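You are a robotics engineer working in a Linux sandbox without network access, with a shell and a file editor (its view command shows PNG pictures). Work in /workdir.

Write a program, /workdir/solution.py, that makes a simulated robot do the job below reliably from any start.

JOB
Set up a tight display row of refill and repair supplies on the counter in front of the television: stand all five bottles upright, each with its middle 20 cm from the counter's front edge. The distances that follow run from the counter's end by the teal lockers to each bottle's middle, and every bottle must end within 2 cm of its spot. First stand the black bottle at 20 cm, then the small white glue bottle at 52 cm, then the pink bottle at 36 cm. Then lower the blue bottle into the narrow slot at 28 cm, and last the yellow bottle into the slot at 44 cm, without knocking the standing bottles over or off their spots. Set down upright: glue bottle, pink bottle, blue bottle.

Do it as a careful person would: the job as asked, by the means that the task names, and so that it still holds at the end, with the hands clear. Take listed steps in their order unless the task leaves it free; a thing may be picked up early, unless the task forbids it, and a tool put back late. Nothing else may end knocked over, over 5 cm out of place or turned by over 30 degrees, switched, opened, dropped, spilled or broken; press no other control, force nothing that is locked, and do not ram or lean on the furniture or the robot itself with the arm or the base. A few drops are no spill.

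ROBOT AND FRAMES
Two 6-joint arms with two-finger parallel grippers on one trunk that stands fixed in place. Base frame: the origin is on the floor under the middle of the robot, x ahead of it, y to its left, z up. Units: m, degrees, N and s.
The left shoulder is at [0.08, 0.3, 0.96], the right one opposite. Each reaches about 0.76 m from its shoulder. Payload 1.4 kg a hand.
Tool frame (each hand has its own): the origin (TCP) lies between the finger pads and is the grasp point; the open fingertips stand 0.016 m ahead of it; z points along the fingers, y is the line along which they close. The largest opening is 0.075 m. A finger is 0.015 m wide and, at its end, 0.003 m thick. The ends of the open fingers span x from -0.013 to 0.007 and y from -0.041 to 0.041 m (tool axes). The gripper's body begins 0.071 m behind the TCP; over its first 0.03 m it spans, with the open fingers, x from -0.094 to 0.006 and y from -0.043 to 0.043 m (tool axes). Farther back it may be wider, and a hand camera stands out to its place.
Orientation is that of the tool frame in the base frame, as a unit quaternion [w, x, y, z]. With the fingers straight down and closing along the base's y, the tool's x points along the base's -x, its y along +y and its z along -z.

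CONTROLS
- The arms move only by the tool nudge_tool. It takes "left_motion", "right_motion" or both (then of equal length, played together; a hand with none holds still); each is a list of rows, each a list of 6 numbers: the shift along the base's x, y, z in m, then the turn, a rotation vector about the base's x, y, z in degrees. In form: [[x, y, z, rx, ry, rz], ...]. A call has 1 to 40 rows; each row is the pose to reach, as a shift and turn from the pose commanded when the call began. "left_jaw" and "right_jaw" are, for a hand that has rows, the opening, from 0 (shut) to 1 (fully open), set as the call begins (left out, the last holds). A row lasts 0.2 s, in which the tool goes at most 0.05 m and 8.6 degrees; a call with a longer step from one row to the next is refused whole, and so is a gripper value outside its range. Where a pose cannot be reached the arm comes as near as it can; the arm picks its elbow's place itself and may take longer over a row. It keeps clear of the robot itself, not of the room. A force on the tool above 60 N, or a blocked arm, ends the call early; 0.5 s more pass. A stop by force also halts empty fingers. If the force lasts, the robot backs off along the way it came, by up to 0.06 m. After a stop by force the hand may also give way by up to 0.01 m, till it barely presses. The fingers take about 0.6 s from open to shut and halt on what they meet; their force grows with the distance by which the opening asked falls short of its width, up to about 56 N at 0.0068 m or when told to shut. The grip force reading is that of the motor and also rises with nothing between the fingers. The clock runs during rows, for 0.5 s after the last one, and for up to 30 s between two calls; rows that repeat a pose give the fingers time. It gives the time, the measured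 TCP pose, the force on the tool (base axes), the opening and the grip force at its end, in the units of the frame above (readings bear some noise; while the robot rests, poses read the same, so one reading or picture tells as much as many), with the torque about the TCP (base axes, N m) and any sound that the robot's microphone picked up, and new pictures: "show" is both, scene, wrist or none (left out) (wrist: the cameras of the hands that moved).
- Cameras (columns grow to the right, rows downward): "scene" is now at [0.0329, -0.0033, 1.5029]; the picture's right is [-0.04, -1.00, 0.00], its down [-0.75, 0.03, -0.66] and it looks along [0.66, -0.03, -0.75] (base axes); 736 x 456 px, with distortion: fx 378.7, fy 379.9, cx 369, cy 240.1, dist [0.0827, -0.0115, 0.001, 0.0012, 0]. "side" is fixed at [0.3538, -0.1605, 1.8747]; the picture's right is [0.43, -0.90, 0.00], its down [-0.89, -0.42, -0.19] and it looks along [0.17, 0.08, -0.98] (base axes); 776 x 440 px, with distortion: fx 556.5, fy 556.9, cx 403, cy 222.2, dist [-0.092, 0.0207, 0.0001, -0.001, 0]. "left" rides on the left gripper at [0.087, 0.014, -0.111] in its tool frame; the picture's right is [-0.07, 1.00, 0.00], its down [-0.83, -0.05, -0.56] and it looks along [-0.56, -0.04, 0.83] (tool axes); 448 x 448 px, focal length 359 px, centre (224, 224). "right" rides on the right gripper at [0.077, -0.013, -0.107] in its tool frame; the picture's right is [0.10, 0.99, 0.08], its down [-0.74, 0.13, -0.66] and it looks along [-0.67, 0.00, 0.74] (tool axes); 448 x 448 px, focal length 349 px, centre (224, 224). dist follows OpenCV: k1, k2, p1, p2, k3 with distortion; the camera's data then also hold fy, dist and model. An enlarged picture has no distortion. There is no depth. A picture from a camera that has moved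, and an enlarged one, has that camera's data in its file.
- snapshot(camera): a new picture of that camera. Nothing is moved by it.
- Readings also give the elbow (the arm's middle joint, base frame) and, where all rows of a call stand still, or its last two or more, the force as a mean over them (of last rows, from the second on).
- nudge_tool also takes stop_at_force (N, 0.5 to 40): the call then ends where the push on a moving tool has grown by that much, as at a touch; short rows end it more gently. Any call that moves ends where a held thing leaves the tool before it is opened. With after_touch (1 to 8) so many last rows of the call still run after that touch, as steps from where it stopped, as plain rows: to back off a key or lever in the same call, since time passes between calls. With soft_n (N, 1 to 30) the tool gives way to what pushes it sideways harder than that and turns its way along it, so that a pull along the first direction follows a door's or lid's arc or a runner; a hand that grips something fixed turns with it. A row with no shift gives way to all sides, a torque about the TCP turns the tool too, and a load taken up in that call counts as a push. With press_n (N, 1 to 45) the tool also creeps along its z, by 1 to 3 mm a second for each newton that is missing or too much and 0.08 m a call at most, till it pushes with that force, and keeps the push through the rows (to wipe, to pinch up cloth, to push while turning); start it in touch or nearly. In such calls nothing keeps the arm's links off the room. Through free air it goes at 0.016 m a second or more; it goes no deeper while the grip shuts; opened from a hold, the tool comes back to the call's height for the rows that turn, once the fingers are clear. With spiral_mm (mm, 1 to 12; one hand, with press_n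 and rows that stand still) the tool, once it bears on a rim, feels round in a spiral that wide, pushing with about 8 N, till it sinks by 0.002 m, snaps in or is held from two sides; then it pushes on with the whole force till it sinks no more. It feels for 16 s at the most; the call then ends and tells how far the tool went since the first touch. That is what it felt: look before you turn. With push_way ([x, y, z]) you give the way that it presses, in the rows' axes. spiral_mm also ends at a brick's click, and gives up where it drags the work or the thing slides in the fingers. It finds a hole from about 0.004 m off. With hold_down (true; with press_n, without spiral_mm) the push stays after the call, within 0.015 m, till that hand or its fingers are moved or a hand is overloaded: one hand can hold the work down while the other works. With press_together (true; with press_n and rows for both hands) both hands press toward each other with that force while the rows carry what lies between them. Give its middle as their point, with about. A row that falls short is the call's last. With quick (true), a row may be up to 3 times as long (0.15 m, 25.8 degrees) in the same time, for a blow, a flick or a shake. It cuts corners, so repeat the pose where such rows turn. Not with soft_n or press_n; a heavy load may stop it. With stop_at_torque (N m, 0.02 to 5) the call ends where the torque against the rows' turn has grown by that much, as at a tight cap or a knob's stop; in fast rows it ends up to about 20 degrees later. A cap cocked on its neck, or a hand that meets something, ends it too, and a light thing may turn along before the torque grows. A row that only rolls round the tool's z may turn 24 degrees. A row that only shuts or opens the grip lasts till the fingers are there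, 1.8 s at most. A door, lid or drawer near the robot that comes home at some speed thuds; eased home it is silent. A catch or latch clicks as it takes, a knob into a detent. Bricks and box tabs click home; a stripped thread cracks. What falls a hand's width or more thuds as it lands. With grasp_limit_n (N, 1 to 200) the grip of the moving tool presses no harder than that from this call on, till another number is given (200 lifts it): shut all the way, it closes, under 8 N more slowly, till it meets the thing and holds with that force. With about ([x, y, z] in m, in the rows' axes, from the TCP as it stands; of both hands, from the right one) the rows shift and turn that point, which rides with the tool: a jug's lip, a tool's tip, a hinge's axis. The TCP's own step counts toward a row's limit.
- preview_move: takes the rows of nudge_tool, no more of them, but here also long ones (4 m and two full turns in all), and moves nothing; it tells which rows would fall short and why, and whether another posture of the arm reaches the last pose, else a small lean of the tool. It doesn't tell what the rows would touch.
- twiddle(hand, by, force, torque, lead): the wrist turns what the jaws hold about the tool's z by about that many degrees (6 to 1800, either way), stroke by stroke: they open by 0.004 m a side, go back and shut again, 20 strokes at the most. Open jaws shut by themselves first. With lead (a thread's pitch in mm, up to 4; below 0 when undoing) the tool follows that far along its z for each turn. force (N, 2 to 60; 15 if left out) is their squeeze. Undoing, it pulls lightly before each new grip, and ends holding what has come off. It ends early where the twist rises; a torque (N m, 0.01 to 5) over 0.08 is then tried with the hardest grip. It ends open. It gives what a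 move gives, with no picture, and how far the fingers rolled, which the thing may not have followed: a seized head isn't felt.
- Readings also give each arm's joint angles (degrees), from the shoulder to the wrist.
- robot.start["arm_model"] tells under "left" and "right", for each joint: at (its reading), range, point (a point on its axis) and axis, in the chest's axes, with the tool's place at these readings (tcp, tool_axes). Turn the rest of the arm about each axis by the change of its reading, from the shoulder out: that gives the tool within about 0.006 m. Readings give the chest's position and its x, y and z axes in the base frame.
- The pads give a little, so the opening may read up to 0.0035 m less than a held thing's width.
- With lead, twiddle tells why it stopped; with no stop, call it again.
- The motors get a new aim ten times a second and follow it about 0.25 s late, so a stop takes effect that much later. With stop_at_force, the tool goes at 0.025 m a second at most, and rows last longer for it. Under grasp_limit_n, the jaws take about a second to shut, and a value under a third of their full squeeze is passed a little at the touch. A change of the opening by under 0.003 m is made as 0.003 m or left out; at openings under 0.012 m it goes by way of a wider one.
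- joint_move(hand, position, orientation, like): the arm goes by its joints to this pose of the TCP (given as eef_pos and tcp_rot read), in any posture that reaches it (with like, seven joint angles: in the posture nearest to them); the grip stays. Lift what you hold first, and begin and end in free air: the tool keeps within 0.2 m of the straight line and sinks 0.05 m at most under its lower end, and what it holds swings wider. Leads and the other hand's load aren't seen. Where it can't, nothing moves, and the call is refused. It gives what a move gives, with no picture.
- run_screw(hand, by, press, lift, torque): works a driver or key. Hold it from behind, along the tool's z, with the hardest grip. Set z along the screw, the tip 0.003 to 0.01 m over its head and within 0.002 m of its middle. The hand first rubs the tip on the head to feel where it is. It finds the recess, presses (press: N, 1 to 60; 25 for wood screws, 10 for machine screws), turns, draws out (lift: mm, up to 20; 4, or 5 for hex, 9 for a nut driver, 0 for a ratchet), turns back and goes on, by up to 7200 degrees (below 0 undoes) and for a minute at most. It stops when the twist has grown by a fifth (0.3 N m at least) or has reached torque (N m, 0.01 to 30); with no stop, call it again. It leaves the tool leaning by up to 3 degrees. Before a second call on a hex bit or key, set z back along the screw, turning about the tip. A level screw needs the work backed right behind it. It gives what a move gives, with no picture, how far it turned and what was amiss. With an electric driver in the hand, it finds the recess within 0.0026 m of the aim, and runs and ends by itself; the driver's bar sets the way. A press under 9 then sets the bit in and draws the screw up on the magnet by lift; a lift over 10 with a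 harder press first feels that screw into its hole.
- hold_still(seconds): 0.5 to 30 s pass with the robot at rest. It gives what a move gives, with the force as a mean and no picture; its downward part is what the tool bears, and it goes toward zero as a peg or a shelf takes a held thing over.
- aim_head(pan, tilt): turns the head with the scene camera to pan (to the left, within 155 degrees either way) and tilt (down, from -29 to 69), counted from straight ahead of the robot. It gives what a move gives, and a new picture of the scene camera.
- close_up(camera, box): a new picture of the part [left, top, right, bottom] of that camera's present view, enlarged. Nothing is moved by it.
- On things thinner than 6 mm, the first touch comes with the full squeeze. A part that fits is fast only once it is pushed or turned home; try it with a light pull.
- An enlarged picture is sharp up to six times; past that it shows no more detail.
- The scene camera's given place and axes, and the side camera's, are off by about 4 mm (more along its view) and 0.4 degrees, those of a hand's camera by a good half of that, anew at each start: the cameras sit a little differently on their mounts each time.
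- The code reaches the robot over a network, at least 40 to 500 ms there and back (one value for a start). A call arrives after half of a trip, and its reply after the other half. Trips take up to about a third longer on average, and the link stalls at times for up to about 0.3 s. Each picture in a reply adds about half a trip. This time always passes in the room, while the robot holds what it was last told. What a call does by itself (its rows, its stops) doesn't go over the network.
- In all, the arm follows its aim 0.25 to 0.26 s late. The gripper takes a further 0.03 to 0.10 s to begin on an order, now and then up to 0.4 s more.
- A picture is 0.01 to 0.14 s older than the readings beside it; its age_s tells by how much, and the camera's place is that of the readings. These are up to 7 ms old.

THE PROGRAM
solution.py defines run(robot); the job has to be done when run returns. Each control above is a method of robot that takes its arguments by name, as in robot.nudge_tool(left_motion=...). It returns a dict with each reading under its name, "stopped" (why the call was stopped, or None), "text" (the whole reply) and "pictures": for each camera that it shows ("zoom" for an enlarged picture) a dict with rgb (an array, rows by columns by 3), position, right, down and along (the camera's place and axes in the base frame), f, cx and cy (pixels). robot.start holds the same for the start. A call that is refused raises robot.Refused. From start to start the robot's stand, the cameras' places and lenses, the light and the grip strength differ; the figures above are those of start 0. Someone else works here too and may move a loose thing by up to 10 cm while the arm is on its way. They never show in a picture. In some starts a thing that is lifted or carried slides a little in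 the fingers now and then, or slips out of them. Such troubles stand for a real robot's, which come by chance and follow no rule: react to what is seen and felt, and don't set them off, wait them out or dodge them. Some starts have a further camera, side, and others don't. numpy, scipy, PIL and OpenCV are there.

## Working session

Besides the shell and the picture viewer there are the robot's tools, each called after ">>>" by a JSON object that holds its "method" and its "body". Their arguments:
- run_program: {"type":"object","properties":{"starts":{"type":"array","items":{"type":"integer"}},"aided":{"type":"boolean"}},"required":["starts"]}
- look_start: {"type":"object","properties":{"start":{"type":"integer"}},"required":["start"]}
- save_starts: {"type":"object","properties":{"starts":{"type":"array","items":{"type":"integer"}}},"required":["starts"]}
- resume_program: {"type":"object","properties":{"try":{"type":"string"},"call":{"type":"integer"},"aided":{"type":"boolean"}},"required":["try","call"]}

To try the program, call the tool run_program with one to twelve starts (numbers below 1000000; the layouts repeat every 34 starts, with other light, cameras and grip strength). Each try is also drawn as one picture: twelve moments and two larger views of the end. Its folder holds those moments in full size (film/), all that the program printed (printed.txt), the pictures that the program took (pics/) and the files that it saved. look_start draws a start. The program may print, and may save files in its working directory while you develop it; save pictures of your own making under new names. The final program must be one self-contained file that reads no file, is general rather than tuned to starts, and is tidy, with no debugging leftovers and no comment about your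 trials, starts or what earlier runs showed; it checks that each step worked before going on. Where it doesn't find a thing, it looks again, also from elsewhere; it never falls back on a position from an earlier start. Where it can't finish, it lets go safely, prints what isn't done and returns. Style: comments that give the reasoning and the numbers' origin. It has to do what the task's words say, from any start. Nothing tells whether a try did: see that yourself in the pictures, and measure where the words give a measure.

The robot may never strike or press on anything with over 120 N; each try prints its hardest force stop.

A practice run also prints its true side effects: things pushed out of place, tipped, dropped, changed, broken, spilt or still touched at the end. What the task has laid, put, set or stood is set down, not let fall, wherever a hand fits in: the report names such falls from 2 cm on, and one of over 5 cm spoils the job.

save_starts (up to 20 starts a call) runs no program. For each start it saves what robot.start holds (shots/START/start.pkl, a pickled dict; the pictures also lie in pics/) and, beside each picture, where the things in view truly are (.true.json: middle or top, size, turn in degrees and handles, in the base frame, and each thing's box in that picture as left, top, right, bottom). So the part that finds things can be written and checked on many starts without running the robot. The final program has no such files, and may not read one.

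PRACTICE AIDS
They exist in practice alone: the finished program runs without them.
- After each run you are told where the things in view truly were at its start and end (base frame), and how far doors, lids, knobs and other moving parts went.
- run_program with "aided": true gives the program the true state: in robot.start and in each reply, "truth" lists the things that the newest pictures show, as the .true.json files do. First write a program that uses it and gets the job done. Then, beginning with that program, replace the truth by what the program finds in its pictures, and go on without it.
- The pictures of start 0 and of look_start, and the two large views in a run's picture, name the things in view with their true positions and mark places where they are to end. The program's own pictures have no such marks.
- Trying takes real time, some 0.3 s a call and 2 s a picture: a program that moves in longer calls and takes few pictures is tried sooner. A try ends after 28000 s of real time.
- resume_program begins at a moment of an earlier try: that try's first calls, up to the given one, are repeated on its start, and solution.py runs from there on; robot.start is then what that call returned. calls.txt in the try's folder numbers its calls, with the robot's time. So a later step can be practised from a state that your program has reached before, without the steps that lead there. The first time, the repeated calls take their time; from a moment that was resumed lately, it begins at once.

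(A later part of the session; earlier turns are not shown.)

View /workdir/dev/a.png

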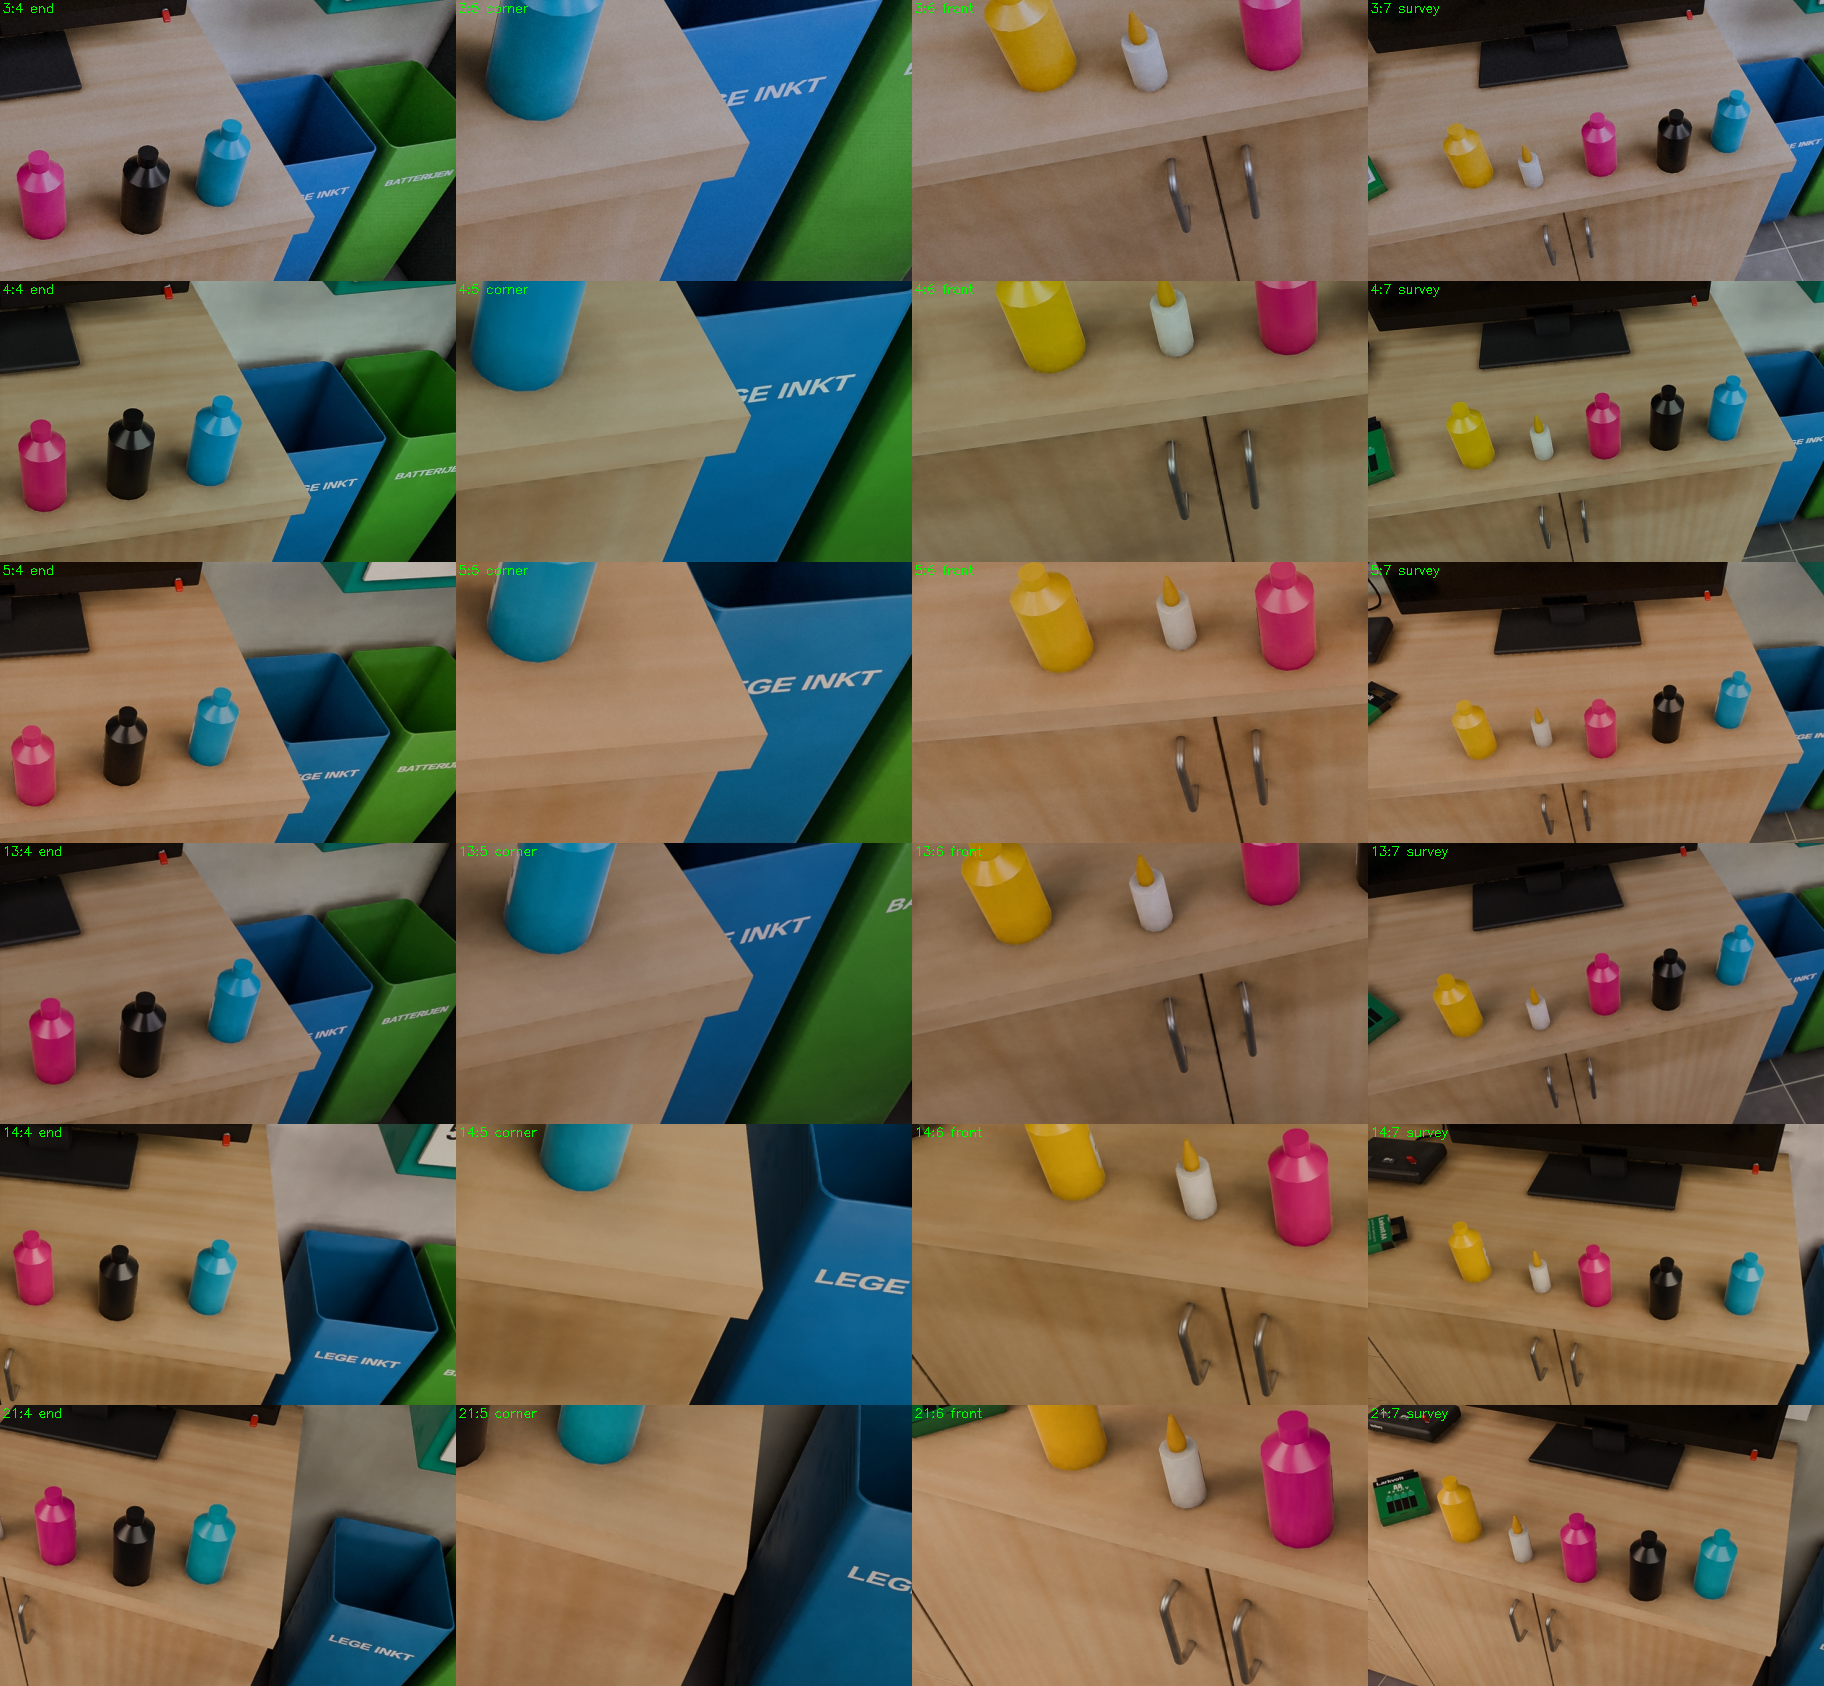

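```bash
cd /workdir; ls . dev runs shots | head -120; cat dev/exp5.py; cat dev/common.py
```

```text
.:
dev
pics
runs
shots
solution.py
start0

dev:
a.png
b.png
cams.py
common.py
exp2.py
exp3.py
exp4.py
exp5.py
fr.py
fr2.py
kin.py
reach.py
sheet.py
sheet0.png
sheet1.png
sheet2.png
show.py
slip.py
summ.py

runs:
003_start0
005_start0
005_start3
005_start7
006_start0
006_start12
006_start3
006_start7
007_start0
007_start2
007_start3
007_start4
007_start7
007_start9
008_start11
008_start12
008_start13
008_start14
008_start16
008_start18
008_start20
008_start21
008_start32
008_start41
008_start5
008_start6

shots:
0
1
10
1000
11
12
13
14
15
16
17
18
19
2
20
21
22
23
24
25
26
27
28
29
3
30
31
32
33
34
4
41
5
50
54321
6
66
7
75
777777
8
9
import numpy as np, pickle
from scipy.spatial.transform import Rotation as Rot
OUT=open('out.txt','w')
import builtins
def print(*a): builtins.print(*a,file=OUT,flush=True)
np.set_printoptions(precision=1,suppress=True,linewidth=200)
NAMES={'black':'black ink bottle','glue':'screen glue bottle','pink':'magenta ink bottle','blue':'cyan ink bottle','yellow':'yellow ink bottle'}
SP={'black':.2,'glue':.52,'pink':.36,'blue':.28,'yellow':.44}
UP=np.array([0,0,1.])
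UPPER,FORE,LINK=0.264,0.2523,0.074
TOOL=np.array([0.044,0,0.1663])
LEVEL=Rot.from_euler('y',90,degrees=True)
K=np.array([80,80,80,10,10,10.])
FRICTION=np.radians([0.2,0.6,0.5,0.47,0.35,0.25])
def ori(head,pitch): return Rot.from_euler('ZY',[head,pitch],degrees=True)*LEVEL
def dirn(h): return np.array([np.cos(np.radians(h)),np.sin(np.radians(h)),0])
class Link:
    def __init__(s,robot):
        s.robot=robot; s.last=robot.start; s.log=[]; s.T={}; s.tag='start'; s.note('start',robot.start)
    def note(s,name,r):
        s.log.append((s.tag,name,{**r,'pictures':{k:{a:b for a,b in v.items() if a!='rgb'} for k,v in r['pictures'].items()}}))
        for t in r.get('truth',[]): s.T[t['name']]=t
    def __call__(s,name,**k):
        r=getattr(s.robot,name)(**k); s.note(name,r)
        if 'left_eef_pos' in r: s.last=r
        return r
class Arm:
    def __init__(s,link,side):
        s.link,s.side=link,side; s.sign=1 if side=='left' else -1
        s.root=np.array([0.06,0.3*s.sign,0.96])
        s.cmd=s.pose(); s.lean=np.zeros(6); s.bias=np.zeros(6); s.load=0
    def pose(s):
        r=s.link.last; return np.array(r[s.side+'_eef_pos']),Rot.from_quat(np.roll(r[s.side+'_tcp_rot'],-1))
    def ik(s,p,R):
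        w=p-R.apply(TOOL)-s.root; q1=np.arctan2(w[1],w[0])
        th,q5,q6=(Rot.from_euler('z',-q1)*R*LEVEL.inv()).as_euler('YZX')
        r,z=np.hypot(w[0],w[1])-0.02-LINK*np.cos(th),w[2]+LINK*np.sin(th); D=np.hypot(r,z)
        q3=np.arccos(np.clip((D*D-UPPER**2-FORE**2)/(2*UPPER*FORE),-1,1))
        q2=-np.arctan2(z,r)-np.arctan2(FORE*np.sin(q3),UPPER+FORE*np.cos(q3))
        return np.array([q1,q2,q3,th-q2-q3,q5,q6]),UPPER+FORE-D
    def fk(s,q):
        a=np.cumsum(q[1:4]); L=np.array([UPPER,FORE,LINK]); Z=Rot.from_euler('z',q[0])
        R=Z*Rot.from_euler('YZX',[a[2],q[4],q[5]])*LEVEL
        return s.root+Z.apply([0.02+L@np.cos(a),0,-L@np.sin(a)])+R.apply(TOOL),R
    def lever(s,q):
        z=s.fk(q)[0][2]; return np.array([s.fk(q+1e-4*e)[0][2]-z for e in np.eye(6)])*1e4
    def move(s,*ways,step=0.03,learn=True,hold=False,**kw):
        p0,R0=s.pose(); q0=s.ik(p0,R0)[0]; rows=[]; cs=[]
        for p,R in ways:
            rv=(R*R0.inv()).as_rotvec()
            n=int(max(1,np.ceil(np.linalg.norm(p-p0)/step),np.ceil(np.degrees(np.linalg.norm(rv))/min(5,step*300))))
            for k in range(1,n+1):
                pk,Rk=p0+(p-p0)*k/n,Rot.from_rotvec(rv*k/n)*R0; q=s.ik(pk,Rk)[0]
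                s.lean=np.clip(s.lean+(q-q0)/np.radians(0.15),-1,1); q0=q
                lv=s.lever(q); qc=s.ik(pk+s.bias[:3],Rot.from_rotvec(s.bias[3:])*Rk)[0]+FRICTION*s.lean+s.load*lv/K; qc[2]=max(qc[2],0.06); c,C=s.fk(qc)
                cs.append((c,C)); rows.append([*(c-s.cmd[0]),*(C*s.cmd[1].inv()).as_rotvec(degrees=True)])
            p0,R0=p,R
        r=s.link('nudge_tool',**{s.side+'_motion':rows},**kw); s.cmd=cs[-1]
        pm,Rm=s.pose(); e=np.r_[p-pm,(R*Rm.inv()).as_rotvec()]
        print(s.link.tag,s.side[0],r['clock'],'e',-e[:3]*1000,-np.degrees(e[3:]),'bias',s.bias[:3]*1000,'load',round(s.load,2),'F',r[s.side+'_force'],r[s.side+'_grip_width'],r['stopped'] or '',*[l for l in r['text'].split('\n') if 'reach' in l or 'sound' in l or 'hear' in l])
        if r['stopped'] or 'out of reach' in r['text']: s.cmd=s.pose(); s.bias[:]=0
        elif hold: s.load=max(0,s.load+0.8*e[2]/(lv@(lv/K)))
        elif learn: s.bias+=0.5*e
        return e
    def jaw(s,w,**k):
        r=s.link('nudge_tool',**{s.side+'_motion':[[0]*6]*2,s.side+'_jaw':min(1,w/0.075)},**k)
        print(s.link.tag,r['clock'],r[s.side+'_eef_pos'],r[s.side+'_grip_width'],r[s.side+'_finger_force'],r['stopped'] or '')
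        return r[s.side+'_grip_width']
def run(robot):
    L=Link(robot)
    try: job(L)
    finally:
        pickle.dump(L.log,open('log.pkl','wb'))
def job(L):
    T=L.T
    arms={h:Arm(L,h) for h in('left','right')}
    prev={}
    def tr():
        for n,N in NAMES.items():
            if N in T:
                c=T[N]['centre']+[T[N]['tilt'],T[N]['yaw']]
                if prev.get(n)!=c: print('    truth',L.tag,n,c)
                prev[n]=c
    def pic(tag,c):
        L.tag=tag; r=L('snapshot',camera=c); tr(); return r['pictures'][c]
    def zoom(tag,cam,P):
        L.tag=tag
        d=np.array(P)-cam['position']; z=d@cam['along']
        u=cam['cx']+cam['f']*(d@cam['right'])/z; v=cam['cy']+cam['f']*(d@cam['down'])/z
        L('close_up',camera='scene',box=[max(0,int(u.min())),max(0,int(v.min())),min(736,int(u.max())),min(456,int(v.max()))]); tr()
    def park(a): return np.array([0.30,0.58*a.sign,1.12]),ori(35*a.sign,30)
    for a in arms.values():
        a.move((np.array([0.30,0.32*a.sign,1.02]),ori(0,70)),park(a))
    if 'demo counter top' not in T: L('aim_head',pan=35,tilt=45)
    b=np.array(T[NAMES['black']]['centre'])
    L.tag='wide';cam=L('aim_head',pan=float(np.degrees(np.arctan2(b[1]+0.06,b[0]+0.1))),tilt=47)['pictures']['scene']
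    c=T['demo counter top']
    Ld,Rd=T.get('demo counter speaker left door'),T.get('demo counter speaker right door')
    u=np.array(Ld['pivot'])-Rd['pivot'] if Ld and Rd else -dirn(c['yaw'])
    u/=np.linalg.norm(u); v=np.array([u[1],-u[0],0])
    corner=np.array(c['top'])-u*(c['size'][0]/2+.02)-v*(c['size'][1]/2+.02)
    yaw=np.degrees(np.arctan2(v[1],v[0]))
    def area(u0,u1,v0,v1,h=0): return [corner+u*a+v*b+UP*z for a in(u0,u1) for b,z in((v0,0),(v1,h))]
    zoom('end',cam,area(-0.05,0.2,-0.06,0.58))
    zoom('corner',cam,area(-0.06,0.14,-0.07,0.12))
    zoom('front',cam,area(0.3,0.7,-0.08,0.08))
    work=area(-0.03,0.76,-0.05,0.3,0.13)
    zoom('survey',cam,work)
    for n in SP:
      for attempt in range(3):
        t=T[NAMES[n]]; H=t['size'][2]
        if t['tilt']>10: break
        foot=np.array(t['centre'][:2]+[corner[2]]); goal=corner+u*SP[n]+v*.2
        if np.linalg.norm(foot-goal)<0.02: break
        gh=0.66*H-0.011 if n=='glue' else 0.73*H-0.011
        lift=0.025
        best=None
        for a in arms.values():
            for p in ([30,33,36,40] if n=='glue' else [17,20,23,26,30]):
                h1=yaw+np.clip(np.degrees(np.arctan2(*(foot-a.root)[1::-1]))-yaw,-12 if n!='blue' else -30,12)
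                h2=yaw+(12 if n=='glue' else 0)
                sl=min(a.ik(foot+UP*(gh+lift),ori(h1,p))[1],a.ik(goal+UP*(gh+lift),ori(h2,p))[1])
                sc=min(sl,0.01)*10+p*0.001+sl*0.01
                if best is None or sc>best[0]: best=(sc,a,p,h1,h2,sl)
        _,a,p,h1,h2,sl=best; h=a.side; print('PLAN',n,h,p,h1,h2,sl)
        o1,o2,d1,d2=ori(h1,p),ori(h2,p),dirn(h1),dirn(h2)
        def g(tag,*w,**k): L.tag=n+' '+tag; return a.move(*w,**k)
        def moved(): return np.linalg.norm(foot[:2]-T[NAMES[n]]['centre'][:2])>0.008
        P=foot+UP*gh-d1*0.002; G=goal+UP*gh-d2*0.002
        def leave(d,o):
            q=a.pose()[0]
            g('back',(q-d*0.06+UP*0.008,o),step=0.012); pic(n+' back',h)
            g('away',(q-d*0.12+UP*0.02,o),(q-d*0.14+UP*0.17,o),park(a),step=0.035,**{h+'_jaw':1})
            zoom('survey',cam,work); print('RESULT',n,(np.array(T[NAMES[n]]['centre'])-goal)[:2]*1000)
        g('hover',(P+UP*0.15-d1*0.14,o1)); zoom(n+' hover',cam,work)
        g('far',(P-d1*0.12,o1)); pic(n+' far',h)
        if moved(): leave(d1,o1); continue
        g('pre',(P-d1*0.05,o1),step=0.015); pic(n+' pre',h)
        if moved(): leave(d1,o1); continue
        g('at',(P,o1),step=0.01); pic(n+' at',h)
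        free=a.bias.copy()
        L.tag=n+' shut'; w=a.jaw(0,grasp_limit_n=30); pic(n+' shut',h)
        z=a.pose()[0][2]; P[2]=G[2]=z
        def lost():
            if L.last[h+'_grip_width']<w-0.012 or L.last['stopped']:
                print('LOST'); a.load=0; pic(n+' lost',h); a.jaw(1); leave(a.pose()[1].apply([0,0,1])*[1,1,0],a.pose()[1]); return True
        a.load=0.5 if n=='glue' else 1.5
        e=g('lift',(P+UP*lift+d1*0.005,o1),step=0.008,hold=True)
        if e[2]>0.005 and not L.last['stopped']: g('lift',(P+UP*lift+d1*0.005,o1),step=0.008,hold=True)
        pic(n+' lift',h)
        if lost(): continue
        g('via',(P+UP*lift+d1*0.01,o1),(G+UP*lift-d2*0.085,o2),step=0.012,hold=True); pic(n+' via',h)
        if lost(): continue
        g('over',(G+UP*lift,o2),step=0.01,hold=True); pic(n+' over',h)
        if lost(): continue
        g('down',(G,o2),step=0.005,learn=False); a.load=0
        g('down2',(G-UP*0.005,o2),step=0.002,learn=False)
        pic(n+' down',h)
        L.tag=n+' open'; a.jaw(w+0.010); pic(n+' open',h); a.bias=free
        leave(d2,o2)
        break
import pickle,json,glob,os,numpy as np
np.set_printoptions(precision=4,suppress=True,linewidth=200)
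NAMES={'black':'black ink bottle','glue':'screen glue bottle','pink':'magenta ink bottle','blue':'cyan ink bottle','yellow':'yellow ink bottle'}
SP={'black':.2,'glue':.52,'pink':.36,'blue':.28,'yellow':.44}
def truth(s):
    T={}
    for f in glob.glob(f'/workdir/shots/{s}/pics/*.true.json'):
        for t in json.load(open(f))['things']: T[t['name']]=t
    return T
def frame(T):
    c=T.get('demo counter top')
    if c is None: return None
    a=np.radians(c['yaw']); u=np.array([np.cos(a),np.sin(a)])
    L,Rr=T.get('demo counter speaker left door'),T.get('demo counter speaker right door')
    if L and Rr:
        u=np.array(L['pivot'][:2])-Rr['pivot'][:2]; u/=np.linalg.norm(u)
    if u[1]<0:u=-u
    v=np.array([u[1],-u[0]])
    corner=np.array(c["top"][:2])-u*(c["size"][0]/2+.02)-v*(c["size"][1]/2+.02)
    return corner,u,v,c['top'][2]
def starts(): return sorted(int(s) for s in os.listdir('/workdir/shots'))
import cv2
def load(run):
    """list of (tag, name, reply) with picture paths"""
    log=pickle.load(open(run+'/log.pkl','rb'))
    fs={k:iter(sorted(glob.glob(f'{run}/pics/*_{k}.png'),key=lambda f:int(os.path.basename(f).split('_')[0]))) for k in('left','right','scene','side','zoom')}
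    for i,(tag,name,r) in enumerate(log):
        for k,p in r['pictures'].items(): p['path']=next(fs[k],None)
        if 'left_eef_pos' in r: last=r
        else:
            for k in last: r.setdefault(k,last[k])
    return log
def withrgb(p): return {**p,'rgb':cv2.imread(p['path'])[...,::-1].copy()}
def sheet(ims,cols,out,sc=1,labels=None):
    ims=[cv2.resize(i,None,fx=sc,fy=sc,interpolation=cv2.INTER_AREA) for i in ims]
    w=max(i.shape[1] for i in ims);h=max(i.shape[0] for i in ims)
    S=np.zeros((h*((len(ims)+cols-1)//cols),w*cols,3),np.uint8)
    for k,i in enumerate(ims):
        if i.ndim==2: i=np.dstack([i]*3)
        i=np.ascontiguousarray(i)
        if labels: cv2.putText(i,labels[k],(2,12),0,0.42,(0,255,0),1)
        S[h*(k//cols):h*(k//cols)+i.shape[0],w*(k%cols):w*(k%cols)+i.shape[1]]=i
    cv2.imwrite(out,S[...,::-1])
```

```bash
cd /workdir/dev; cat show.py; python show.py '^\d+ wide' 3 0.8 ../runs/008_start{5,11,14,16,20,32}
```

```text
import sys,re
from common import *
pat,cols,sc=sys.argv[1],int(sys.argv[2]),float(sys.argv[3]);ims=[];lab=[]
for run in sys.argv[4:]:
    for i,(tag,name,r) in enumerate(load(run)):
        if re.search(pat,f'{i} {tag}'):
            for p in r['pictures'].values(): ims.append(withrgb(p)['rgb']);lab.append(f"{run.split('_start')[-1]}:{i} {tag}")
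sheet(ims,cols,'/workdir/dev/a.png',sc,lab)
```

View /workdir/dev/a.png

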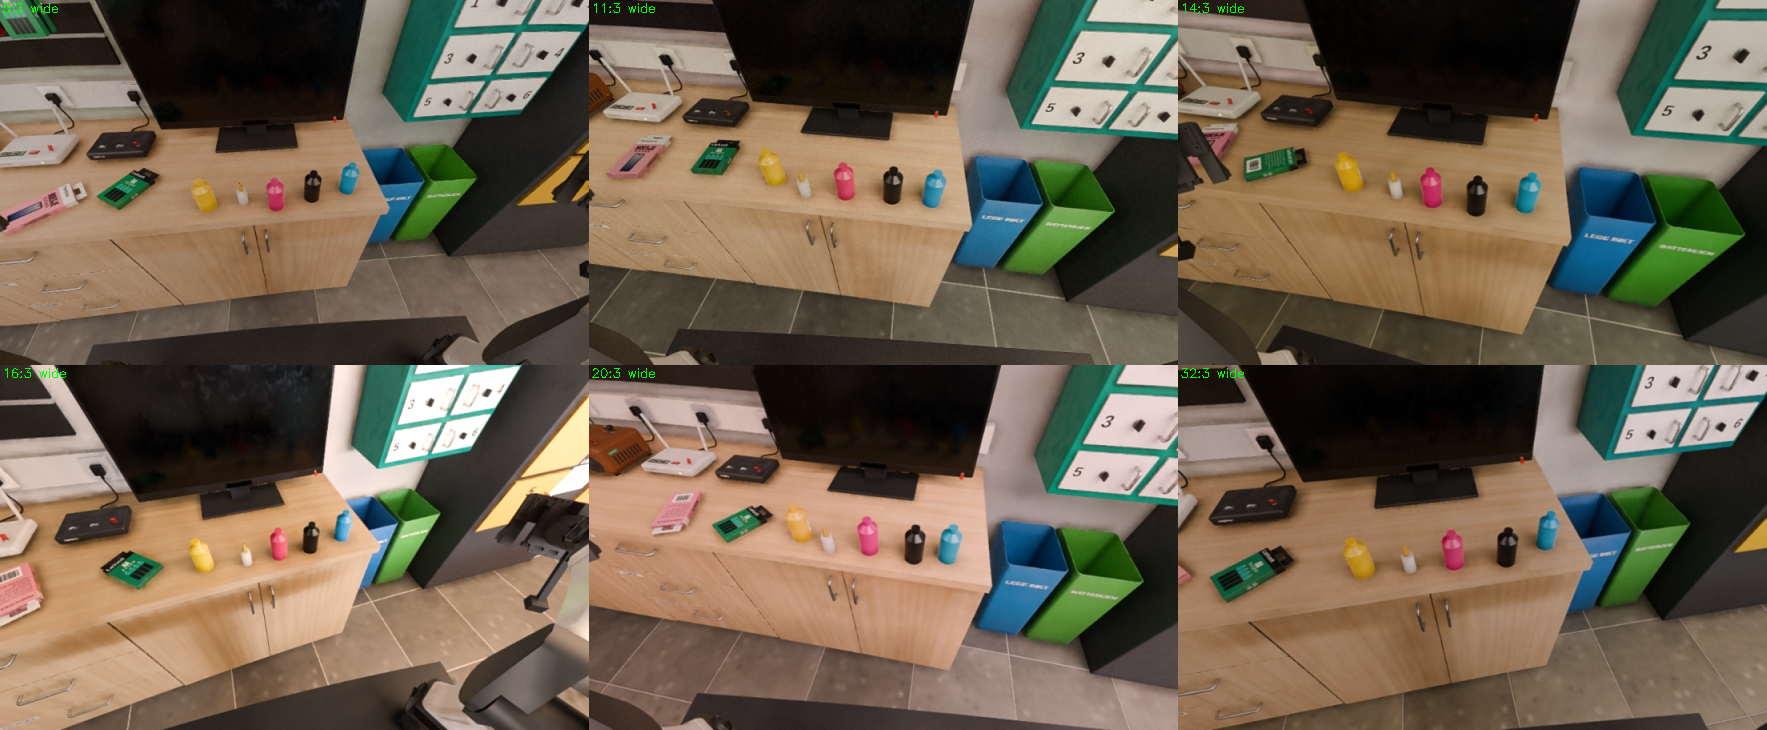

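```bash
cd /workdir/dev; python show.py '^[4567] ' 4 0.62 ../runs/008_start{5,11,16,20}; cp a.png b.png;  python show.py '(black|glue|pink|blue|yellow) (far|pre)' 10 0.42 ../runs/008_start{5,11,14,20,32}
```

```text
(no output)
```

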